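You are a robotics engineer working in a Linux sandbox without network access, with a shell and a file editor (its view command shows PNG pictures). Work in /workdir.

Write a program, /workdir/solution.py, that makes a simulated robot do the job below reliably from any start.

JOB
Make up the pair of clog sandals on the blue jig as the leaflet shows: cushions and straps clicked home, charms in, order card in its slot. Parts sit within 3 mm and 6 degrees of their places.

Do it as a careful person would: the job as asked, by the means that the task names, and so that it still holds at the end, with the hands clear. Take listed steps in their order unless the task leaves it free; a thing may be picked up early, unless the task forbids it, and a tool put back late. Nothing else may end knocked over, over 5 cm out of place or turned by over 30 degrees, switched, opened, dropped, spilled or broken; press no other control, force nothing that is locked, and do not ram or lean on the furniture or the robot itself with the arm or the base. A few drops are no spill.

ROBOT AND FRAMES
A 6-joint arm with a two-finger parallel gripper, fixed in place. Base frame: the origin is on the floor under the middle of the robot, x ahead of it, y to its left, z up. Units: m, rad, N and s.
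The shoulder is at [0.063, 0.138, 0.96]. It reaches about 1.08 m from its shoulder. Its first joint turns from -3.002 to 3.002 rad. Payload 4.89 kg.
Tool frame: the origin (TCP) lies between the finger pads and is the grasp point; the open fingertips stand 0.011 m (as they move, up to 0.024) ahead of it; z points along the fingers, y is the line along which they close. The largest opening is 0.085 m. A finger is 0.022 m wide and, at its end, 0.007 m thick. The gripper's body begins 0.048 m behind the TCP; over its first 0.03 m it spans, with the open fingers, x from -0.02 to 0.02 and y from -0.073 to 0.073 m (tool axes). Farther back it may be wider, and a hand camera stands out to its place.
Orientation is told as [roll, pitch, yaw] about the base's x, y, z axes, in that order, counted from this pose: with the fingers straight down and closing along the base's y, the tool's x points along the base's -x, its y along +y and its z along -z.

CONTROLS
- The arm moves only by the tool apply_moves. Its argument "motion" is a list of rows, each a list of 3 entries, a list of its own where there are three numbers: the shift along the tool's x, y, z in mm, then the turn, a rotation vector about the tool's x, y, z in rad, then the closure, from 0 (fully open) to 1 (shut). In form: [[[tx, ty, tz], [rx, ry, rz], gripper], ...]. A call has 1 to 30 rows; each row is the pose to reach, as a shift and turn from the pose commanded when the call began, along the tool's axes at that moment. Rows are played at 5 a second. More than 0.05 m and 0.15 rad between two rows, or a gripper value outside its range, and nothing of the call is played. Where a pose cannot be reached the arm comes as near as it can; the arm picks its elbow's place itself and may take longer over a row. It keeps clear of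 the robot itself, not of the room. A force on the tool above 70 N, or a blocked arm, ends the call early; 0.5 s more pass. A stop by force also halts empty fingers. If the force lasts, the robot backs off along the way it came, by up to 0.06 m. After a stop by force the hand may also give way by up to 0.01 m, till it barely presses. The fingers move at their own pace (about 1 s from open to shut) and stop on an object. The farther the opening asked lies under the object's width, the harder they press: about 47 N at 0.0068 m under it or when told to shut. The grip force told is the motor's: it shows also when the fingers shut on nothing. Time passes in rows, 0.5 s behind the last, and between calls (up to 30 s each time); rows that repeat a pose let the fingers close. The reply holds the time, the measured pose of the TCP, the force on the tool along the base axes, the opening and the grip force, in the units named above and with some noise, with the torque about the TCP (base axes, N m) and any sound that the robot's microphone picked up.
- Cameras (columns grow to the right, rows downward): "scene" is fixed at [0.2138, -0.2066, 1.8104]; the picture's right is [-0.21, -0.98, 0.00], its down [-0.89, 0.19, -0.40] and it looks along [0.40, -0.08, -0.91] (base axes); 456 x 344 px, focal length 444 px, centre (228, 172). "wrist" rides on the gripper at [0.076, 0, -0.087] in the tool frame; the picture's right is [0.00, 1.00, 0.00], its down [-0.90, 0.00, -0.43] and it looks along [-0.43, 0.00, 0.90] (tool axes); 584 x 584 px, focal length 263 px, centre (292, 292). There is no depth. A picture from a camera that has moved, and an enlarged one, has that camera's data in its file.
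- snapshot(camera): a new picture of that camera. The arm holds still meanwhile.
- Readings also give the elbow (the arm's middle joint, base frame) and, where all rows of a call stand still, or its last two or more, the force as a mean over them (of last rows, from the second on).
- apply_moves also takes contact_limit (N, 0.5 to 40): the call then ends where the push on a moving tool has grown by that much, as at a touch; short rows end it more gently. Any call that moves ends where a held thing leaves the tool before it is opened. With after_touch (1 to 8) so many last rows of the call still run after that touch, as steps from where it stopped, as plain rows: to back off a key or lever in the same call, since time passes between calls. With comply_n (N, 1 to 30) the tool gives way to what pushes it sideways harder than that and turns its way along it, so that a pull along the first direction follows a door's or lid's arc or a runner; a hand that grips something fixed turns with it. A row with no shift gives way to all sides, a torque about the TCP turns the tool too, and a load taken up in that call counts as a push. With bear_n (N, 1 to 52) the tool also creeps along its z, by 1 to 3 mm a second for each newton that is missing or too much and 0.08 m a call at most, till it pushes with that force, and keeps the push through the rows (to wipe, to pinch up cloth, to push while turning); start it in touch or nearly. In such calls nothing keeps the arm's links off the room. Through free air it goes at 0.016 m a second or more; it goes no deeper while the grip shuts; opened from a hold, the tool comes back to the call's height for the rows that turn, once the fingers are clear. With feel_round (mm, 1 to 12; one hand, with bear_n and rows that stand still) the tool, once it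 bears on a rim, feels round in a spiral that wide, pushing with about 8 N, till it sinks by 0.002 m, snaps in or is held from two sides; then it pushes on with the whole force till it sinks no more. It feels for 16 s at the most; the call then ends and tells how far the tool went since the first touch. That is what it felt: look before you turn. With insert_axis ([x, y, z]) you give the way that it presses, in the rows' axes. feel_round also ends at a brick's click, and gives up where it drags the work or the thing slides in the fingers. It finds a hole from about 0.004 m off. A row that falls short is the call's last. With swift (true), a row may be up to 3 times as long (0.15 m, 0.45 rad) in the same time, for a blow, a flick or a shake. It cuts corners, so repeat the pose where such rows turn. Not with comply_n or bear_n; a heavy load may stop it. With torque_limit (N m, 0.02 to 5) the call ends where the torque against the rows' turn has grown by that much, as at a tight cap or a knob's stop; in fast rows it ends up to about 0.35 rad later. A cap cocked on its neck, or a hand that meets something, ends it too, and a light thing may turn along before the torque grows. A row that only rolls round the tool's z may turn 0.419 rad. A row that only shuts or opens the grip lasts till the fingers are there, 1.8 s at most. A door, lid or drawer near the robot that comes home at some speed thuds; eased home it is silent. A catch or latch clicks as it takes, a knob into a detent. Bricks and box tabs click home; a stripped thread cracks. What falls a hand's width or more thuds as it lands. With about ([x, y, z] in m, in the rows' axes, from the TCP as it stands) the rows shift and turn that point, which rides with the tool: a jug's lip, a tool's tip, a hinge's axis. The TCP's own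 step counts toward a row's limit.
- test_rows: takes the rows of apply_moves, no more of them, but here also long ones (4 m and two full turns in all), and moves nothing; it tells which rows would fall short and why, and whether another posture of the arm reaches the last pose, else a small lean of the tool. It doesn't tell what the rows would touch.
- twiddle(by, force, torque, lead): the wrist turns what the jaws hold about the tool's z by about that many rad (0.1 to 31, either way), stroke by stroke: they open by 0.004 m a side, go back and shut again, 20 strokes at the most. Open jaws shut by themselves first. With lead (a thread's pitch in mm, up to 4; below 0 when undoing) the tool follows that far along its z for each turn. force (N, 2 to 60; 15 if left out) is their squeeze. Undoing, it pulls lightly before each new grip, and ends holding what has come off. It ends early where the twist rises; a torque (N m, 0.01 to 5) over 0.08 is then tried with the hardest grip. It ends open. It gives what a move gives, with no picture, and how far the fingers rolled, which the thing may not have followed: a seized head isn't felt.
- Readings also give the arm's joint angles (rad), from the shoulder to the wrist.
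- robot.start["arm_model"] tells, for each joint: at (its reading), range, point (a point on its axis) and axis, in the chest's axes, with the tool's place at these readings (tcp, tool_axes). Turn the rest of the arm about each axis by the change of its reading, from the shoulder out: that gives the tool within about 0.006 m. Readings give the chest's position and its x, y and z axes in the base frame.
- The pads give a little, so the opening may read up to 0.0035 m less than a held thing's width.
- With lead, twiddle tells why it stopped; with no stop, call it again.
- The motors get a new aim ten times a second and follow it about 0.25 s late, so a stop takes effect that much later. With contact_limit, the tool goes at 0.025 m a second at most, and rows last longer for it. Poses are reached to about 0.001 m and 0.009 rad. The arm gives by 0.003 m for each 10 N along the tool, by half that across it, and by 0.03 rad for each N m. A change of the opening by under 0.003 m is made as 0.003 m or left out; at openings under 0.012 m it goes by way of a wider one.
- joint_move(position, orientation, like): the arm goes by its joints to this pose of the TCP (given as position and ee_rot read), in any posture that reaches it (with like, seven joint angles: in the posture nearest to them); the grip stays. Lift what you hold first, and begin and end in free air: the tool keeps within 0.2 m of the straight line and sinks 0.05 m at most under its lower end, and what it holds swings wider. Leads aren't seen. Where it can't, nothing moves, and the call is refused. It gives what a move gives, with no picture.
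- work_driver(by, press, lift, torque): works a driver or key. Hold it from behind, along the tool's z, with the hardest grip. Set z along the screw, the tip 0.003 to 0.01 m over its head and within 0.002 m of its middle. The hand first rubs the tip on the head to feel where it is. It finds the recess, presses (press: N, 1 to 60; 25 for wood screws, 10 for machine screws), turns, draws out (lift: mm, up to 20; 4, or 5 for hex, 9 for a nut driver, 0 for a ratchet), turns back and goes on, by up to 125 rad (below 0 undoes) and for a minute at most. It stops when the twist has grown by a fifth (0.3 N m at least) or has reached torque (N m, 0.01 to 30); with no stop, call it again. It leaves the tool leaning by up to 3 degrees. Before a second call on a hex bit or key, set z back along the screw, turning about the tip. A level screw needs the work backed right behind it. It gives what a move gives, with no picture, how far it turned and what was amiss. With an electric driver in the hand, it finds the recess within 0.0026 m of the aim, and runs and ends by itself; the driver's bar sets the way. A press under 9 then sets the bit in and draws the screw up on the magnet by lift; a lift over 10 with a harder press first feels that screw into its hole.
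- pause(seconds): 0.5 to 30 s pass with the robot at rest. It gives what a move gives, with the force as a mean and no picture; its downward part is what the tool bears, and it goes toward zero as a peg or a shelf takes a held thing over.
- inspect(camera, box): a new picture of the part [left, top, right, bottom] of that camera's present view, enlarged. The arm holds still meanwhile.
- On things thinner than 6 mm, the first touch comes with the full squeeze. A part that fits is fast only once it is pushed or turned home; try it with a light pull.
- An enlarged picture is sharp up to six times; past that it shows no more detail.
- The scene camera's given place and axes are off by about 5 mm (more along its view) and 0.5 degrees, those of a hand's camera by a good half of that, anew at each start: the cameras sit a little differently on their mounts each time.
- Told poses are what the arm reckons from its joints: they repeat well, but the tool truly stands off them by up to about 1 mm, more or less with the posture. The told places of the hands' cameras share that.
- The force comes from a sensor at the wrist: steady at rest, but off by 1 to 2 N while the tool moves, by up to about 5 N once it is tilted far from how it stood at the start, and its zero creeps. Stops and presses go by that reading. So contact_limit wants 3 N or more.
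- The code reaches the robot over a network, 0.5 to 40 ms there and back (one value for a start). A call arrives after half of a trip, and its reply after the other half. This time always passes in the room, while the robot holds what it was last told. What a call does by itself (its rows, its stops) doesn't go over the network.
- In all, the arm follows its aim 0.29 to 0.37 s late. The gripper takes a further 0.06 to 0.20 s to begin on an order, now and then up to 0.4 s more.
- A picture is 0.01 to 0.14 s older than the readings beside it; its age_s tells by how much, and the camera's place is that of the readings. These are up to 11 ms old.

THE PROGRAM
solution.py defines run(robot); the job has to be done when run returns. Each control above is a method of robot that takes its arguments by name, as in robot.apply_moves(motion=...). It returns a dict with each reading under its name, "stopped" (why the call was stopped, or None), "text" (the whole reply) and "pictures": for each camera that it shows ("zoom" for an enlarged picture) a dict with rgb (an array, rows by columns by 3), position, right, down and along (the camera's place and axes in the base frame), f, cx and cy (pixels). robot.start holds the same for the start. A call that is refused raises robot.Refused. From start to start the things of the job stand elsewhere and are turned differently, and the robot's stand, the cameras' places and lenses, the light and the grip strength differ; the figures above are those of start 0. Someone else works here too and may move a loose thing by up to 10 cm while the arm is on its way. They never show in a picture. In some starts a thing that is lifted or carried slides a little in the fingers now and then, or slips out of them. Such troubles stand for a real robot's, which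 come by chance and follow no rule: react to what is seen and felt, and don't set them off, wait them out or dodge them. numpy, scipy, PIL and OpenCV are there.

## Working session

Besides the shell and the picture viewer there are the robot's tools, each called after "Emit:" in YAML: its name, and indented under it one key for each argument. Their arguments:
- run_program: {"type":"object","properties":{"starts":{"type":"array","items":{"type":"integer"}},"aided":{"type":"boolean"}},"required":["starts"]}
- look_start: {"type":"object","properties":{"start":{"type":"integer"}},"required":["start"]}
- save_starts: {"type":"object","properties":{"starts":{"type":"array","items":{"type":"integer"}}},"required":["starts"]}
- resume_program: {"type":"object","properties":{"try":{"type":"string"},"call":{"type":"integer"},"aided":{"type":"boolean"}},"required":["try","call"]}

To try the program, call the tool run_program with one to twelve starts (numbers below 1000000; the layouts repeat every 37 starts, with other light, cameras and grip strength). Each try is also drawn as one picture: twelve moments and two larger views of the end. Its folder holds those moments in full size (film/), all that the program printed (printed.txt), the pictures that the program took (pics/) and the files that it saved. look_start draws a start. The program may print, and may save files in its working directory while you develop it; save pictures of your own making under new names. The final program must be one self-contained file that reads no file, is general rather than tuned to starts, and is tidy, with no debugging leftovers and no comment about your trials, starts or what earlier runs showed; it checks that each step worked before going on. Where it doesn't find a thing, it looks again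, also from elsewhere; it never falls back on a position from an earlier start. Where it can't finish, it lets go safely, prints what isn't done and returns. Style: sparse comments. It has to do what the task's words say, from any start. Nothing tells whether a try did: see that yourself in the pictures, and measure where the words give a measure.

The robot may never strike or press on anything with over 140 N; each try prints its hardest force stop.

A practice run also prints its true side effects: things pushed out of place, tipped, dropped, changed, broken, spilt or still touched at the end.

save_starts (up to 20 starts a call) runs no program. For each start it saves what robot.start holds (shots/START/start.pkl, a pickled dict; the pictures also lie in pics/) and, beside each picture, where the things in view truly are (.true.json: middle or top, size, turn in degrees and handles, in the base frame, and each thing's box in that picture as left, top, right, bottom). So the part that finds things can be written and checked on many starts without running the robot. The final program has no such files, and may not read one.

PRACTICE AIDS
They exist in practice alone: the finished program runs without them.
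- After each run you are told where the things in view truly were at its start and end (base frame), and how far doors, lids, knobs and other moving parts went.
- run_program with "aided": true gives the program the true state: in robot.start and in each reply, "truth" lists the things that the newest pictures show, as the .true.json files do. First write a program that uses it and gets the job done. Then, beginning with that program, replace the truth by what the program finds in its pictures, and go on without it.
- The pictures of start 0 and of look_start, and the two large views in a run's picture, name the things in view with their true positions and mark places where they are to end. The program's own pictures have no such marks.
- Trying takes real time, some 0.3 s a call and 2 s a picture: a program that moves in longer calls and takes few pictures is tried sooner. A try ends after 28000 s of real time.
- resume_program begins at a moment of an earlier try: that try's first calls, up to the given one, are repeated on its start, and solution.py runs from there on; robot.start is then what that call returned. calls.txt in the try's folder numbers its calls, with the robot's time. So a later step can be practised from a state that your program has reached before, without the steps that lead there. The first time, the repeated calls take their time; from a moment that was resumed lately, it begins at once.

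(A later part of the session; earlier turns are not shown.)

```bash
cd /workdir; cat dev/bench.py dev/arm.py
```

```text
from survey import *

HOME = pose([0, 0, 260], DOWNWARD)
NEAR_SIDES = [(x, side * y) for side in (1, -1) for x, y in ((-90, 240), (-90, 410), (120, 410), (120, 240))[::side]]
ELSEWHERE = [(100, 0), (-110, 0), (-80, -560), (150, -560), (300, -360), (300, 360)]


class Bench:
    """Gets about over the bench and keeps track of what lies on it."""

    def __init__(self, robot):
        self.hand, self.scene, self.space = Hand(robot), Scene(), None
        self.dice = np.random.default_rng(0)

    def map_room(self, *without):
        self.space = Space(self.scene, self.hand.arm, [thing for thing in self.scene.loose if thing not in without])

    def raised(self, T, height):
        """The nearest pose in reach at that height or above."""
        T = pose(np.r_[T[:2, 3], max(T[2, 3], height)], T[:3, :3])
        ways = [unit((goal - T[:3, 3]) * [1, 1, 0]) for goal in (self.hand.arm.shoulder, HOME[:3, 3])]
        poses = np.array([pose(distance * way) @ T for distance in range(0, 121, 8) for way in ways])
        return poses[self.hand.arm.links(poses, 0.8)[0].argmax()]

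    def route(self, A, B, widths, load):
        hand = self.hand
        for height in range(60, 421, 20):
            up, over = self.raised(A, height), self.raised(B, height)
            middle = hand.sweep(up, over)
            if self.space.path_clear([up] + middle, widths, load, 8):
                rise = hand.line(up, start=A) if np.linalg.norm(offset(A, up)) > 1 else []
                fall = hand.line(B, start=over) if np.linalg.norm(offset(B, over)) > 1 else []
                return rise + middle + fall
        return None

    def travel(self, T, width=None, load=None):
        """Go to T through free air."""
        hand = self.hand
        widths = (hand.width, hand.width if width is None else width)
        path = self.route(hand.aim, T, widths, load)
        if path is None:
            home = hand.arm.with_roll(HOME[:3, 3], -EZ, hand.arm.roll(hand.aim) / 2 + hand.arm.roll(T) / 2)
            legs = self.route(hand.aim, home, widths, load), self.route(home, T, widths, load)
            if None in legs:
                raise Trouble('there is no free way')
            path = legs[0] + legs[1]
        check(hand.play(path + [T], width))
        hand.aim = hand.T

    def gaze(self, point, radius, distance, slants, earlier=(), must=None, hidden_by=None):
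        """A picture of that spot from a free place, as far round as may be from the earlier ones."""
        hand, poses, sights = self.hand, [], []
        for off in np.radians(slants):
            for around in np.radians(np.arange(0, 360, 30) if off else [0]):
                axis = turn(EZ * around) @ EY
                sight = turn(axis * off) @ -EZ
                for share in (0.35, 0.7, 1.0) if off else (0,):
                    for yaw in np.radians(np.arange(0, 360, 30)):
                        R = turn(axis * off * share) @ turn(EZ * yaw) @ DOWNWARD
                        poses.append(pose(point - distance * sight - R @ hand.mount[:3, 3], R))
                        sights.append((*sight, off))
        poses, sights = np.array(poses), np.array(sights)
        q = np.einsum('ni,nij->nj', sights[:, :3], (poses @ hand.mount)[:, :3, :3])
        across, down = np.degrees(np.arctan2(q[:, 0], q[:, 2])), np.degrees(np.arctan2(q[:, 1], q[:, 2]))
        half = np.degrees(np.arctan((must or radius) / distance))
        cost = np.abs(down + 17) / 40 + np.abs(across) / 40 + np.abs(sights[:, 3] - np.radians(slants[0])) * 5
        cost += 0.5 * np.max([down + half - 8, half - down - 47, np.abs(across) + half - 47, 0 * down], 0)
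        cost += np.abs(hand.arm.roll(poses) - hand.arm.roll(hand.aim)) / 3
        cost += np.linalg.norm(poses[:, :3, 3] - hand.aim[:3, 3], axis=1) / 600
        for view in earlier:
            apart = np.degrees(np.arccos(np.clip(sights[:, :3] @ unit(point - view.T[:3, 3]), -1, 1)))
            cost += np.maximum(65 - apart, 0) / 12
        if hidden_by is not None:
            rays = point - sights[:, None, :3] * np.arange(3, 120, 3)[:, None]
            cost += 3 * (rays[..., 2] < height_at(hidden_by, rays)).any(1)
        cost[self.space.clearance(poses, 0, FULL_OPEN, 20) <= 20] = np.inf
        if np.isinf(cost.min()):
            raise Trouble('there is no place to look from')
        self.travel(poses[cost.argmin()], FULL_OPEN)
        return self.scene.weigh(hand.look(point + np.r_[level(circle(radius, n=8), 0), [EZ * min(radius, 45)]], 3))

    def get_bearings(self):
        """Find the jig, the camera's true mount and the leaflet; the jig gives the work frame."""
        hand, scene = self.hand, self.scene
        for enough in (0.85, 0.8, 0.7):
            jig = find_jig(hand)
            if jig is not None:
                hand.set_frame(jig)
                jig, quality = calibrate(hand)
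                hand.set_frame(jig)
                log('jig', inv(hand.base), quality, 'mount', inv(MOUNT) @ hand.mount)  #dbg
                if quality > enough:
                    break
        else:
            raise Trouble('the jig was not found')
        for y in (0, 60, -60):
            T = pose([0, y, 300], turn(-EY * 0.8) @ DOWNWARD)
            check(hand.play(hand.sweep(hand.aim, T) + [T]))
            leaflet = find_leaflet(hand.look())
            if leaflet is not None:
                scene.fix(LEAFLET, leaflet)
                break
        else:
            raise Trouble('the leaflet was not found')
        T = pose([76, 0, 290], DOWNWARD)
        check(hand.play(hand.sweep(hand.aim, T) + [T]))
        scene.learn_light([hand.look()])
        self.map_room()

    def survey(self, spots):
        views = [self.gaze(np.array([x, y, 0.0]), 200, 390, (0, 10, 20, 30, 40), must=150) for x, y in spots]
        self.scene.review(views)
        self.map_room()
        keep('survey', views, self.scene.loose)  #dbg
        log('missing', [(k.name, self.scene.missing(k)) for k in KINDS if self.scene.missing(k)], 'least', min([(round(t.score, 2), t.kind.name) for t in self.scene.loose] or [0]))  #dbg

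    def look_round(self, point, radius=140):
        views = []
        for _ in range(2):
            views.append(self.gaze(np.r_[point[:2], 0], radius + 40, 2.7 * radius, (15, 25, 35), views, radius))
        self.scene.review(views)
        self.map_room()
        keep('round', views, self.scene.loose)  #dbg
        log('missing', [(k.name, self.scene.missing(k)) for k in KINDS if self.scene.missing(k)])  #dbg

    def seek(self, *spots):
        """Look for what is missing: round these spots, all over the bench and closely on the jig, each time from other places."""
        def astray(points):
            return np.array(points)[..., :2] + self.dice.uniform(-25, 25, 2)

        looks = [(self.look_round, astray(spot), 75) for spot in spots] + [(self.survey, astray(ELSEWHERE)), (self.survey, astray(NEAR_SIDES))]
        for look, *where in looks + [(self.look_round, astray([x, 0]), 90) for x in (70, -70)]:
            if any(map(self.scene.missing, KINDS)):
                look(*where)

    def close_ups(self, thing):
        kind, views = thing.kind, []
        self.map_room(thing)
        hidden_by = self.space.heights
        self.map_room()
        distance, slants = (330, (20, 30, 40)) if kind.large else (165, (45, 35, 25, 12)) if kind.small else (195, (33, 43, 23, 10))
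        for _ in range(3 if kind.small else 2):
            radius = kind.size / 2 + (15 if kind.large else 28)
            views.append(self.gaze(thing.middle, radius, distance, slants, views, kind.size / 2, hidden_by))
        return views

    def examine(self, thing):
        """Look closely at a loose part and put its pose right."""
        scene, kind = self.scene, thing.kind
        views = self.close_ups(thing)
        scene.loose.remove(thing)
        found = scene.settle(kind, thing.T, views)
        if kind.small or found.score < SURE:
            for view in views[:2]:
                other = scene.identify(kind, view, view.project(thing.middle), 8 * view.scale(thing.middle), views)
                found = max(found, other, key=lambda t: t.score)
        if found.score < SURE - 0.05:
            found = max(found, scene.tumbled(kind, thing.middle, views), key=lambda t: t.score)
        keep('examine', views, [found])  #dbg
        log('examined', kind.name, found.score, found.T, 'tilt', angle(found.T[:3, 2], EZ), 'moved', found.middle - thing.middle)  #dbg
        if found.score < 0.5:
            scene.phantoms.append(thing)
            raise Trouble(f'the {kind.name} is not where it was seen')
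        thing.T, thing.score = found.T, found.score
        scene.loose.append(thing)

    def free_spots(self, kind):
        """Up to three roomy places on the board, the nearer the better."""
        heights, shoulder, spots = self.space.heights, self.hand.arm.shoulder, []
        flat = cv2.distanceTransform(np.uint8(np.abs(heights) < 0.5), cv2.DIST_L2, 3)
        free = cv2.distanceTransform(np.uint8(heights < 0.5), cv2.DIST_L2, 3)
        x, y = np.indices(heights.shape) + MAP_CORNER[:, None, None]
        score = np.minimum(np.minimum(free, 75), flat + 67 - kind.size / 2) - 0.03 * np.hypot(x - shoulder[0], y - shoulder[1])
        score[flat < min(kind.size / 2, 60) + 5] = -np.inf
        while len(spots) < 3 and np.isfinite(score.max()):
            i = np.unravel_index(score.argmax(), score.shape)
            spots.append(np.array([x[i], y[i], 0]))
            score[np.hypot(x - x[i], y - y[i]) < 90] = -np.inf
        return spots

    def stages(self, kind, T):
        """Ways to set a part down on the board, grouped by stance, the handiest stance first."""
        tilt, spots = angle(T[:3, 2], EZ), self.free_spots(kind)
        if kind.small:
            ups = np.array(charm_ups(45, 82, tilt)[:3 if tilt > 120 else 2 if tilt > 60 else 1])
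            ups = ups @ turn(EZ * np.arctan2(T[2, 1], T[2, 0])).T
        else:
            ups = [EZ] + [EX, -EX] * int(tilt > 150) + [R[2] for R in kind.stances(T[:3, :3]) if R[2, 2] < 0.9]
        for up in ups:
            places = []
            for spot in spots:
                for yaw in range(0, 360, 30):
                    R = turn(EZ * np.radians(yaw)) @ tipped(np.eye(3), up)
                    place = self.scene.rest(kind, pose(spot - R @ kind.middle, R))
                    if np.abs(height_at(self.space.roomy, apply(place, kind.dust))).max() < 0.5:
                        places.append(place)
            yield places
from scene import *

DOWNWARD = np.diag([-1.0, 1.0, -1.0])
MOUNT = pose([76.32, 0, -86.75], np.array([[0, 1, 0], [-0.90259, 0, -0.43051], [-0.43051, 0, 0.90259]]).T)
FULL_OPEN = 85.2
ROLL_LIMIT, SWING_LIMIT = 2.98, 1.8


class Trouble(Exception):
    """Something went wrong; the step can be begun again."""


def check(stopped):
    if stopped:
        raise Trouble(stopped)


def finger_reach(width):
    """How far the fingertips stand ahead of the TCP at that opening."""
    return np.interp(width, [0, 10, 21, 32, 42, 53, 64, 75, 85.2], [24, 24.3, 24.1, 23.6, 22.6, 20.8, 18.2, 15, 11.2])


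def pads_shape(width):
    bend = np.radians(np.linspace(0, 90, 5))
    corner = np.c_[6.3 + 4.7 * np.cos(bend), 4.7 * np.sin(bend) - 4.7]
    x, z = np.r_[[(11, -37.4)], corner, corner[::-1] * [-1, 1], [(-11, -37.4)]].T
    shape = Shape()
    for side in (-1, 1):
        shape.loft([np.c_[x, np.full(len(x), side * (width / 2 + t)), z + finger_reach(width)] for t in (0, 6.55)], BLACK)
    return shape.done()


def linkage_shape(width):
    """The rest of the gripper, roughly, as far as it can hide things from the wrist camera."""
    shape, h, tip = Shape(), width / 2, finger_reach(width)
    for s in (-1, 1):
        shape.box(-8.5, 8.5, s * (h + 6.7), s * (h + 15), tip - 45, tip - 9)
        shape.box(-14, 14, s * (h + 1.5), s * (h + 34), tip - 75, tip - 37.6)
        shape.loft([level(rectangle(-20.5, 20.5, s * y - 8.5, s * y + 8.5), z) for y, z in ((13, -80), (h + 8, tip - 38))])
    return shape.box(-32, 32, -40, 40, -84, -64).done()


def picture_pose(picture):
    axes = np.array([picture['right'], picture['down'], picture['along']], float).T
    return pose(np.array(picture['position']) * 1000, Rotation.from_matrix(axes).as_matrix())


class Kinematics:
    """The arm in its elbow-up posture. All functions take poses in the work frame, one or many."""

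    UPPER, FORE, SIDE, WRIST, HAND = 425.0, 392.0, 134.0, 100.0, 242.0

    def __init__(self, start):
        self.shoulder = (np.array(start['chest position']) + start['arm_model']['point'][0]) * 1000
        self.left, self.shunned = EY, []

    def frame(self, tcp, z):
        centre = tcp - self.HAND * z
        d = centre - self.shoulder
        span = np.maximum(np.hypot(d[..., 0], d[..., 1]), self.SIDE + 1)
        swing = np.arctan2(d[..., 1], d[..., 0]) - np.arcsin(self.SIDE / span)
        left = np.stack([-np.sin(swing), np.cos(swing), 0 * swing], -1)
        return centre, left, unit(np.cross(left, z))

    def roll(self, T):
        back = self.frame(T[..., :3, 3], T[..., :3, 2])[2]
        return np.arctan2(-(back * T[..., :3, 1]).sum(-1), (back * T[..., :3, 0]).sum(-1))

    def with_roll(self, tcp, z, roll):
        z = unit(z)
        x = turn(z * roll) @ self.frame(tcp, z)[2]
        return pose(tcp, np.c_[x, np.cross(z, x), z])

    def links(self, T, leeway=0.0):
        """Whether the pose is in reach, and points along the wrist and forearm. Leeway 1 uses up half the margins."""
        z = T[..., :3, 2]
        centre, left, back = self.frame(T[..., :3, 3], z)
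        knuckle = centre + self.WRIST * back
        wrist = knuckle - self.SIDE * left
        span = np.linalg.norm(wrist - self.shoulder, axis=-1, keepdims=True)
        ahead = (wrist - self.shoulder) / span
        along = (span ** 2 + self.UPPER ** 2 - self.FORE ** 2) / (2 * span)
        elbow = self.shoulder + ahead * along + np.cross(ahead, left) * np.sqrt(np.maximum(self.UPPER ** 2 - along ** 2, 0))
        ok = (span[..., 0] < self.UPPER + self.FORE - 6 + 3 * leeway) & (span[..., 0] > 260 - 10 * leeway)
        ok &= (np.abs(self.roll(T)) < ROLL_LIMIT + 0.035 * leeway) & (np.abs((left * z).sum(-1) - 0.06) < 0.875 + 0.018 * leeway)
        ok &= left @ self.left > np.cos(SWING_LIMIT + 0.025 * leeway)
        for P in self.shunned if not leeway else ():
            ok &= (np.linalg.norm(T[..., :3, 3] - P[:3, 3], axis=-1) > 40) | ((T[..., :3, :3] * P[:3, :3]).sum((-1, -2)) < 2.9)
        chain = [centre + 85 * z, centre, knuckle, wrist, wrist + 0.4 * (elbow - wrist)]
        return ok, np.stack([a + k * (b - a) for a, b in zip(chain, chain[1:]) for k in (0, 1 / 3, 2 / 3)] + chain[-1:], -2)


class Hand:
    """Moves the tool and takes pictures. Poses are in millimetres, in the work frame."""

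    def __init__(self, robot):
        self.robot, self.arm = robot, Kinematics(robot.start)
        self.base, self.mount, self.told_error = np.eye(4), MOUNT, np.zeros(6)
        self.asked, self.clicks = FULL_OPEN, 0
        self.read(robot.start)
        self.aim = self.T

    def set_frame(self, T):
        """Make T, given in the present work frame, the new work frame."""
        self.base, self.T, self.aim = (inv(T) @ A for A in (self.base, self.T, self.aim))
        self.arm.shoulder, self.arm.left = apply(inv(T), self.arm.shoulder), self.arm.left @ T[:3, :3]
        self.told_error = (self.told_error.reshape(2, 3) @ T[:3, :3]).ravel()

    def read(self, reply):
        self.reply = reply
        R = Rotation.from_euler('xyz', reply['ee_rot']).as_matrix() @ DOWNWARD
        self.T = self.base @ pose(np.array(reply['position']) * 1000, R)
        self.force = self.base[:3, :3] @ reply.get('mean force', reply['ft_force'])
        self.width = reply['grip_width'] * 1000
        return self.listen(reply)

    def listen(self, reply):
        sounds = reply.get('text', '').partition('heard:')[2]
        self.clicks += 'snap' in sounds or 'click' in sounds
        return reply

    def play(self, poses, width=None, **options):
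        """Run through the poses. Returns why the robot stopped early, or None."""
        self.asked = self.asked if width is None else width
        closure = float(np.clip(1 - self.asked / FULL_OPEN, 0, 1))
        for i in range(0, len(poses), 30):
            chunk, back = poses[i:i + 30], inv(self.aim)
            rows = [[(back @ T)[:3, 3].tolist(), rotvec(back @ T).tolist(), closure] for T in chunk]
            try:
                reply = self.read(self.robot.apply_moves(motion=rows, **options))
            except self.robot.Refused as refusal:
                raise Trouble(f'a move was refused: {refusal}')
            short = np.linalg.norm(offset(self.T, chunk[-1]) * [1, 1, 1, 200, 200, 200]) > (3 if 'out of reach' in reply['text'] else 30)
            amiss = 'the arm touched something' if 'leant on' in reply['text'] else 'the arm fell short' if short else None
            if amiss and not reply['stopped']:
                self.arm.shunned.append(poses[-1])
            if reply['stopped'] or amiss or 'bear_n' in options:
                self.aim = self.T
                return reply['stopped'] or amiss
            self.aim = chunk[-1]
        return None

    def line(self, T, step=35.0, start=None):
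        start = self.aim if start is None else start
        change = offset(start, T)
        n = int(max(1, np.ceil(np.linalg.norm(change[:3]) / step), np.ceil(np.linalg.norm(change[3:]) / 0.12)))
        return [nudge(start, change * (i + 1) / n) for i in range(n)]

    def sweep(self, A, B, step=40.0):
        """Poses from A to B that keep the last joint within its range."""
        roll_a, roll_b = self.arm.roll(A), self.arm.roll(B)
        turned = abs(roll_b - roll_a) + np.radians(angle(A[:3, 2], B[:3, 2]))
        n = int(max(1, np.ceil(np.linalg.norm(B[:3, 3] - A[:3, 3]) / step), np.ceil(turned / 0.13)))
        while n < 200:
            path = [self.arm.with_roll(*(a + (b - a) * i / n for a, b in ((A[:3, 3], B[:3, 3]), (A[:3, 2], B[:3, 2]), (roll_a, roll_b))))
                    for i in range(n + 1)]
            if all(np.linalg.norm(offset(P, Q)[3:]) < 0.145 for P, Q in zip(path, path[1:])):
                return path[1:]
            n += 1 + n // 8
        raise Trouble('the wrist cannot turn that way')

    def land(self, T, point):
        """Bring a point of the tool's frame to just where it is at T.
        Small corrections drown in the joints' play, so each is made by a hop that moves them all."""
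        out = unit((T[:3, 3] - self.arm.shoulder) * [1, 1, 0])
        aside = out + np.cross(EZ, out) + EZ
        hop = nudge(T, np.r_[3 * aside + EZ, 0.012 * aside])
        for attempt in range(5):
            stopped = self.play([hop, hop, T, T])
            miss, twist = apply(self.T, point) - apply(T, point), offset(T, self.T)[3:]
            if stopped or (np.linalg.norm(miss[:2]) < 0.3 + 0.05 * attempt and np.linalg.norm(twist) < 0.009):
                break
            self.aim = nudge(self.aim, 0.6 * offset(T, self.T))
        log('   landed', attempt, miss, twist * 57.3)  #dbg
        return stopped

    def move(self, T, step=35.0, **options):
        return self.play(self.line(T, step), **options)

    def grip(self, width):
        return self.play([self.aim] * 2, width)

    def rest(self, seconds=0.5):
        return self.read(self.robot.pause(seconds=seconds))

    def holds(self):
        return self.width > self.asked + 0.9

    def look(self, points=None, margin=0.0):
        """A wrist picture, enlarged to the given points with that margin in millimetres."""
        if points is None:
            picture = self.listen(self.robot.snapshot(camera='wrist'))['pictures']['wrist']
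        else:
            first = self.robot.start['pictures']['wrist']
            size = first['rgb'].shape[0]
            q = apply(inv(self.T @ self.mount), np.reshape(points, (-1, 3)))
            depth = np.maximum(q[:, 2:], 20)
            pixels, pad = q[:, :2] / depth * first['f'] + [first['cx'], first['cy']], margin * first['f'] / depth
            low, high = np.clip((pixels - pad).min(0), 0, size), np.clip((pixels + pad).max(0), 0, size)
            side = int(np.clip((high - low).max(), size / 6 + 1, size))
            left, top = np.clip((low + high - side) / 2, 0, size - side).astype(int).tolist()
            picture = self.listen(self.robot.inspect(camera='wrist', box=[left, top, left + side, top + side]))['pictures']['zoom']
        told = self.base @ picture_pose(picture) @ inv(MOUNT)
        tool = nudge(told, -self.told_error)
        view = View(picture, tool @ self.mount)
        view.tool, view.told_error = tool, offset(self.T, told)
        view.width = self.width  #dbg
        view.blockers = [(pads_shape(self.width), tool), (linkage_shape(self.width), tool)]
        return view
```

```bash
cd /workdir; cat dev/plan.py dev/parts.py dev/drop.py dev/dbg.py
```

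```text
from arm import *
from functools import cache


def patch(x=(0, 0), y=(0, 0), z=(0, 0)):
    return lattice(*(np.linspace(a, b, int(np.clip(b - a + 1, 1, 12))) for a, b in (x, y, z)))


def pinches(kind):
    """Where a part can be held: closing line, width, the faces that the pads can touch, and a cost."""
    if kind is TIP:
        return [(EX, 30, patch(z=(12, 43)), 0), (EY, 54.8, patch(x=(6, 26), z=(0, 8)), 0.6)]
    if kind is HEEL:
        return [(EY, 54.8, patch(x=(4, 26), z=(0, 16)), 0), (EX, 58.5, patch(y=(-6, 6), z=(0, 16)), 0.4),
                (EZ, 16, patch((-20, 22), (-18, 18), (8, 8)), 1)]
    if kind.large:
        side = 1 if kind is LEFT_SOLE else -1
        return [(unit([-0.06 * side, 1, 0]), 56.5, patch((56, 76), (4.5 * side,) * 2, (15, 30)), 0)]
    if kind is CUSHION:
        return [(EY, 41.8, patch(x=(-7, 7), z=(0, 7)), 0), (EX, 50.4, patch(y=(-4, 4), z=(0, 7)), 0.4),
                (EZ, 9, patch((-20, 20), (-16, 16), (4.5, 4.5)), 1)]
    if kind in (TOE_STRAP, INSTEP_STRAP):
        half, top, bulge = (15, 39.4, 26.7) if kind is TOE_STRAP else (12, 49.4, 33.5)
        return [(EX, 2 * half, patch(y=(-10, 10), z=(top - 3, top)), 0), (EY, 82, patch((-half, half), z=(bulge,) * 2), 0.6),
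                (EZ, 3, patch((-half, half), (-10, 10), (top - 1.5,) * 2), 1), (EY, 59.2, patch(x=(-7, 7), z=(0, 7)), 1),
                *((EX, 2 * half, patch(y=(y - 1.5, y + 1.5), z=(bulge - 7, bulge + 7)), 1.5) for y in (-39, 39))]
    if kind.small:
        width, top = (21.6, 15) if kind is DAISY else (18, 16)
        return [(turn(EZ * a) @ EY, width, patch(z=(8, top)), 0) for a in np.arange(8) * np.pi / 8]
    return [(EX, 1.6, patch(y=(-10, 10), z=(24, 45)), 0)]


class Grips:
    """All the ways of holding a kind of part: tool poses in the part's frame, with widths and costs."""

    def __init__(self, kind):
        poses, widths, costs = [], [], []
        for axis, width, faces, cost in pinches(kind):
            tip, centre, found = finger_reach(width), faces.mean(0), []
            first = EZ if abs(axis[2]) < 0.5 else EX
            shifts = lattice([-8, -4, 0, 4, 8], [0], np.arange(-12, 20, 1.5))
            for a in np.radians(np.arange(0, 360, 7.5)):
                z = turn(axis * a) @ first
                R = np.c_[np.cross(axis, z), axis, z]
                touch, body = ((p - centre) @ R - shifts[:, None] for p in (faces, kind.dust))
                inset = np.stack([6.3 - np.abs(touch[..., 0]), -4.7 - touch[..., 2]])
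                depth = 4.7 + np.maximum(inset.min(0), 0) - np.linalg.norm(np.minimum(inset, 0), axis=0)
                cover = np.clip(np.minimum(depth, touch[..., 2] + 34) / 3, 0, 1).mean(1)
                x, y, ahead = np.abs(body[..., 0]), np.abs(body[..., 1]), body[..., 2]
                struck = (y > width / 2 + 1.8) & (x < 12) & (ahead < 1.5) & (y < width / 2 + 22)
                struck |= (ahead < -35) & (x < 22) & (y > width / 2 + 1.8) | (ahead + tip < -44) & (x < 45)
                for shift, share in zip(shifts[~struck.any(1)], cover[~struck.any(1)]):
                    found.append((pose(centre + R @ (shift - tip * EZ), R), share, abs(shift[0]) / 40 + max(shift[2] - 10, 0) / 60))
            best = max(share for _, share, _ in found)
            for G, share, extra in found:
                if share > 0.3 * best:
                    poses += [G, G @ spin(EZ, 180)]
                    widths += [width] * 2
                    costs += [cost + extra + 2 * (1 - share / best) ** 2] * 2
        self.poses, self.widths, self.costs = np.array(poses), np.array(widths), np.array(costs)


grips_of = cache(Grips)


@cache
def hand_points(shut, opened):
    """Points on the fingertips over their stroke, and on the rest of the gripper with its camera."""
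    tips, body = [], []
    outline = [(-11, -18), (-11, -14), (-11, -10), (-11, -7), (-11, -4.7), (-9.6, -1.4), (-6.3, 0), (-2.1, 0)]
    outline = np.r_[outline, np.multiply(outline, [-1, 1])]
    for width in {shut, opened}:
        h, tip = width / 2, finger_reach(width)
        for y in (h + 0.5, h + 3.3, h + 6.55):
            tips += [np.c_[outline[:, 0], np.full(len(outline), s * y), outline[:, 1] + tip] for s in (-1, 1)]
        tips.append(lattice([-8.5, -4, 0, 4, 8.5], [-h - 15, -h - 11, h + 11, h + 15], [tip - 12]))
    for ys, xs, z in (([h + 3, h + 12], [-10, 10], tip - 27), (h + np.array([3, 13, 23, 32]), [-16, 0, 16], tip - 40),
                      (np.linspace(5, 62 + 0.26 * h, 7), [-20, 0, 20], -52), (np.linspace(5, 62 + 0.26 * h, 7), [-20, 20], -66)):
        body.append(lattice(xs, np.r_[ys, np.negative(ys)], [z]))
    body += [level(circle(53, n=24), z) for z in (-82, -97, -112, -127)]
    body.append(lattice(np.linspace(52, 113, 6), [-21, -7, 7, 21], [-74, -100, -135]))
    return np.concatenate(tips), np.concatenate(body)


class Space:
    """The room that the arm has, as height maps widened for the fingertips, the gripper and the arm's links."""

    def __init__(self, scene, arm, things):
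        self.arm, heights = arm, np.maximum(scene.ground, -120)
        for thing in things:
            stamp(heights, thing.kind.shape, thing.T)
        self.heights = heights
        self.maps = [cv2.dilate(heights, cv2.getStructuringElement(cv2.MORPH_ELLIPSE, (5, 5))),
                     cv2.dilate(heights, np.ones((15, 15))) + 3]
        self.arm_floor = np.maximum(cv2.dilate(heights, np.ones((49, 49))) + 64, cv2.dilate(heights, np.ones((91, 91))) + 48)
        self.airway = np.maximum(self.maps[1], 46)
        self.roomy = cv2.dilate(heights, cv2.getStructuringElement(cv2.MORPH_ELLIPSE, (11, 11)))

    def over(self, heights, poses, points):
        spots = points @ poses[:, :3, :3].transpose(0, 2, 1) + poses[:, None, :3, 3]
        return (spots[..., 2] - height_at(heights, spots)).min(1)

    def clearance(self, poses, shut, opened, least=-np.inf, leeway=0.0):
        """How far each tool pose could sink before anything touches; -inf where it is out of reach."""
        ok, links = self.arm.links(poses, leeway)
        gap = np.where(ok, (links[..., 2] - height_at(self.arm_floor, links)).min(1), -np.inf)
        for heights, points in zip(self.maps, hand_points(round(shut), round(opened))):
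            live = np.nonzero(gap > least)[0]
            gap[live] = np.minimum(gap[live], self.over(heights, poses[live], points))
        return gap

    def path_clear(self, path, widths, load, margin):
        poses = np.array(path)
        poses = np.concatenate([poses, (poses[1:] * 2 + poses[:-1]) / 3, (poses[1:] + poses[:-1] * 2) / 3])
        if self.clearance(poses, *widths, leeway=1).min() < margin:
            return False
        points = hand_points(*map(round, widths))[0]
        return self.over(self.airway, poses, points if load is None else np.r_[points, load]).min() >= margin


def opening_for(width, gap):
    return np.minimum(width + 2 * gap, FULL_OPEN)


def backed(poses, distance):
    return poses @ pose(-distance * EZ)


def slant(poses):
    return np.degrees(np.arccos(np.clip(-poses[..., 2, 2], -1, 1)))


BACK_OFF, STEEPEST = 45.0, 72.0


class Plan:
    def __init__(self, grip, width, gap, place, cost, staged):
        self.grip, self.width, self.gap, self.place, self.cost, self.staged = grip, width, gap, place, cost, staged


def pick_costs(space, kind, T):
    """For every grip, the cost of taking the part at T with it (inf where it can't) and the gap beside each finger."""
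    grips = grips_of(kind)
    poses = T @ grips.poses
    costs, gaps = np.full(len(poses), np.inf), np.zeros(len(poses))
    usable = (slant(poses) < STEEPEST) & (np.abs(poses[:, 2, 1]) < 0.55) & ((poses @ MOUNT)[:, 2, 3] > T[2, 3] + 15)
    for width in np.unique(grips.widths):
        for gap, extra in ((6, 0), (3, 0.5)):
            i = np.nonzero(usable & (grips.widths == width) & np.isinf(costs))[0]
            opened = opening_for(width, gap)
            for back in (0, 12, BACK_OFF):
                i = i[space.clearance(backed(poses[i], back), opened if back else width, opened, 1) > 1.2]
            i = i[space.arm.links(pose(25 * EZ) @ poses[i])[0]]
            snug = space.over(space.roomy, poses[i], hand_points(round(width), round(opened))[0])
            costs[i] = grips.costs[i] + extra + 0.6 * np.clip(1 - snug / 2.5, 0, 1) + (slant(poses[i]) / 60) ** 2 + 4 * poses[i, 2, 1] ** 2
            gaps[i] = gap
    return costs, gaps


def best_place(space, kind, costs, gaps, places, slack, staged=False):
    """The cheapest of those grips that can also bring the part to one of the places, or to within slack over it."""
    grips, best = grips_of(kind), None
    for place in places:
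        i = np.nonzero(costs < (best.cost if best else np.inf))[0]
        i = i[slant(place @ grips.poses[i]) < STEEPEST]
        for width in np.unique(grips.widths[i]):
            k = i[grips.widths[i] == width]
            poses = place @ grips.poses[k]
            short = np.maximum(1.2 - space.clearance(poses, width, opening_for(width, 3), -slack), 0)
            total = costs[k] + (slant(poses) / 50) ** 2 + 0.35 * np.minimum(short, 9) + 8 * poses[:, 2, 1] ** 2
            total += 0.3 * np.maximum(np.abs(space.arm.roll(poses)) - 2.5, 0) / 0.5
            leaving = space.arm.links(pose(70 * EZ) @ poses)[0] & (space.arm.links(backed(poses, BACK_OFF))[0] | (not staged))
            total[(short > slack) | ~leaving] = np.inf
            j = total.argmin()
            if total[j] < (best.cost if best else np.inf):
                best = Plan(grips.poses[k[j]], width, gaps[k[j]], place, total[j], staged)
                best.short = short[j]  #dbg
    return best
from models import *


def leaning(axis, degrees, count):
    """Directions at that angle from the axis, evenly round it."""
    across = unit(np.cross(axis, [0.0, 1.0, 0.0] if abs(axis[1]) < 0.9 else EX))
    return [turn(axis * 2 * np.pi * i / count) @ turn(across * np.radians(degrees)) @ axis for i in range(count)]


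def tipped(R, up):
    """R turned the shortest way so that its own direction `up` points up."""
    axis = np.cross(R @ up, EZ)
    return turn(unit(axis if np.linalg.norm(axis) > 1e-6 else EX) * np.radians(angle(R @ up, EZ))) @ R


class Kind:
    """A kind of part: its shape, the paints that betray it, and the ways up in which it can lie on a flat top."""

    def __init__(self, name, shape, count, paints, ups, lean=0):
        self.name, self.shape, self.count, self.paints, self.ups = name, shape, count, paints, unit(ups)
        low, high = shape.vertices.min(0), shape.vertices.max(0)
        self.middle, self.size = (low + high) / 2, np.linalg.norm(high - low)
        self.small, self.large = self.size < 40, self.size > 150
        self.dust = shape.dust(2 if self.small else 6 if self.large else 3)
        self.telling = (YELLOW, GOLD) if self.small else paints[:1]
        self.least = 8 if self.small else 2000 if self.large else 60
        self.reaches = (2.5, 1.5, 1) if self.small else (12, 8, 5, 3, 2, 1.2) if self.large else (5, 3, 2, 1.2)
        yaws = 12 if self.small else 90 if self.large else 30
        ups = list(self.ups) + (leaning(self.ups[0], lean, 4) if lean else [])
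        self.lies = [turn(EZ * 2 * np.pi * i / yaws) @ tipped(np.eye(3), up) for up in ups for i in range(yaws)]

    def stances(self, R):
        """The ways of lying on a flat top that come near this orientation."""
        ups = self.ups
        if self.small:
            ups = ups @ turn(-EZ * np.arctan2(R[2, 1], R[2, 0]))
        elif self.name.endswith('strap'):
            ups = np.r_[ups, [-EX]]
        return [tipped(R, up) for up in ups if angle(R @ up, EZ) < 38]


def charm_ups(*tilts):
    return [turn(EY * np.radians(tilt)) @ EZ for tilt in tilts]


TIP = Kind('heel tip', tip_shape(), 2, (BLACK, STEEL), [EZ, -EX, (0, 1, -0.65), (0, -1, -0.65)], 15)
HEEL = Kind('heel', heel_shape(), 2, (BROWN,), [EZ, -EX, EY], 15)
LEFT_SOLE = Kind('left sole', sole_shape(1), 1, (TAN,), [EZ])
RIGHT_SOLE = Kind('right sole', sole_shape(-1), 1, (TAN,), [EZ])
CUSHION = Kind('cushion', cushion_shape(), 2, (CREAM,), [EZ], 20)
TOE_STRAP = Kind('toe strap', strap_shape(TOE_ARCH, 15, 9.7, (-13.5, 13.5), RED), 2, (RED, BLACK), [EX, EZ, -EZ], 18)
INSTEP_STRAP = Kind('instep strap', strap_shape(INSTEP_ARCH, 12, 7.65, (0,), LEATHER), 2, (LEATHER, BLACK), [EX, EZ, -EZ], 18)
DAISY = Kind('daisy', daisy_shape(), 4, (WHITE, YELLOW, GOLD), charm_ups(0, 43, 90, 160, 180))
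STUD = Kind('stud', stud_shape(), 2, (GOLD,), charm_ups(0, 48, 90, 160, 180))
CARD = Kind('order card', card_shape(), 1, (KHAKI,), [EX])
JIG_KIND = Kind('jig', jig_shape(True), 1, (BLUE,), [EZ])
KINDS = [LEFT_SOLE, RIGHT_SOLE, TOE_STRAP, TIP, CUSHION, HEEL, INSTEP_STRAP, CARD, DAISY, STUD]

DROP = 0.4
plain_play = Hand.play


def dropping_play(self, poses, width=None, **options):
    job = STATE.get('job')
    if job and 'rng' not in STATE:
        STATE['rng'] = np.random.default_rng(int(self.robot.start['pictures']['wrist']['rgb'].sum()) + SEED)
    rng = STATE.get('rng')
    step = job and job.held and (job.undone() or [None])[0]
    done = STATE.setdefault('drops', {})
    if step and job.held.kind is not CARD and len(poses) >= 5 and not options and poses[0] is not poses[1] and poses[-1][2, 3] > 30 \
            and len(poses) < 60 and np.linalg.norm((poses[-1] - self.aim)[:2, 3]) > 40 and self.holds() and rng.random() < (DROP, 0.1, 0)[done.get(step.name, 0)]:
        k = int(rng.integers(1, len(poses)))
        k = max(k, int(rng.integers(1, len(poses))))
        done[step.name] = done.get(step.name, 0) + 1
        if k > 20:
            stopped = plain_play(self, poses[:k - 3])
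            if stopped:
                return stopped
            poses, k = poses[k - 3:], 3
        back = inv(self.aim)
        rows = [[(back @ T)[:3, 3].tolist(), rotvec(back @ T).tolist(), float(np.clip(1 - (self.asked if i < k else self.width + 8) / FULL_OPEN, 0, 1))]
                for i, T in enumerate((poses + poses[-1:] * 3)[:k + 3])]
        self.read(self.robot.apply_moves(motion=rows))
        self.aim = self.T
        self.rest(1.0)
        plain_play(self, [self.aim] * 2)
        log('DROPPED', job.held.kind.name, apply(self.T, job.held.middle), 'holds', self.holds())
        return 'injected drop'
    return plain_play(self, poses, width, **options)


Hand.play = dropping_play
SEED = 2
import pickle, time, sys, re
LOG = open('log.txt', 'w')
STATE = {'n': 0, 'calls': 0, 't0': time.process_time()}


def fmt(x):
    if isinstance(x, np.ndarray):
        if x.shape == (4, 4):
            return fmt(x[:3, 3]) + 'r' + fmt(np.degrees(rotvec(x)))
        return '[' + ' '.join('%.1f' % v for v in x.ravel()) + ']'
    return '%.2f' % x if isinstance(x, (float, np.floating)) else str(x)


def log(*a):
    print('c%d' % STATE['calls'], *map(fmt, a), file=LOG, flush=True)


def keep(name, views, things):
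    STATE['n'] += 1
    data = [dict(jpg=cv2.imencode('.jpg', v.rgb, [1, 96])[1], f=v.f, cx=v.centre[0] + .5, cy=v.centre[1] + .5, T=v.T, tool=v.tool, width=v.width) for v in views]
    SHOTS.append((STATE['n'], name, data, [(t.kind.name, t.T, t.score) for t in things]))
    log('   shot', STATE['n'], name, *['%s %.2f' % (t.kind.name, t.score) for t in things[:2]])


SHOTS = []


class Spy:
    def __init__(self, robot):
        self.robot = robot

    def __getattr__(self, name):
        f = getattr(self.robot, name)
        if name in ('start', 'Refused'):
            return f

        def call(**k):
            STATE['calls'] += 1
            r = f(**k)
            print('c%d' % STATE['calls'], name, {a: b for a, b in k.items() if a != 'motion'}, len(k.get('motion', [])), re.sub(r'(joint angles|elbow|chest position|chest axes|joints allow)[^|]*\|? ?', '', r['text'].replace('\n', ' | '))[:700], file=TEXT, flush=True)
            return r
        return call


TEXT = open('text.txt', 'w')
plain_run = run


def audit(robot):
    job = STATE['job']
    hand = job.hand
    if 'truth' not in robot.start:
        return
    jig = Thing(JIG_KIND, np.eye(4))
    job.refit(jig, [hand.look(jig.points(), 5)], doubt=1.5)
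    seen = {}
    for box in ([0, 0, 292, 584], [292, 0, 584, 584]):
        r = robot.inspect(camera='wrist', box=box)
        for t in r['truth'] if isinstance(r['truth'], list) else r['truth']['things']:
            seen[t['name'], tuple(t['centre'])] = t
    for step in job.steps:
        b = step.base
        T = step.seat
        while b.base:
            T, b = b.seat @ T, b.base
        want = apply(jig.T @ T, step.kind.middle)
        key = step.kind.name.split()[-1] if not step.kind.small else step.kind.name
        key = {'heel': 'clog heel', 'strap': step.kind.name}.get(key, key)
        c = [(np.linalg.norm(apply(hand.base, np.array(t['centre']) * 1000) - want), i, t) for i, t in enumerate(seen.values()) if key in t['name']]
        if c:
            d, _, t = min(c)
            log('AUDIT', step.name, apply(hand.base, np.array(t['centre']) * 1000) - want, 'yaw', t['yaw'] + np.degrees(rotvec(hand.base)[2]), 'tilt', t['tilt'])
        else:
            log('AUDIT', step.name, 'unseen')


def run(robot):
    try:
        plain_run(Spy(robot))
        audit(robot)
    finally:
        job = STATE.get('job')
        log('cpu', time.process_time() - STATE['t0'])
        extra = job and dict(base=job.hand.base, mount=job.hand.mount, shoulder=job.hand.arm.shoulder, board=job.scene.board, richness=job.scene.richness, leaflet=job.scene.fixed[-1][1])
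        pickle.dump((extra, SHOTS), open('shots.pkl', 'wb'))
```

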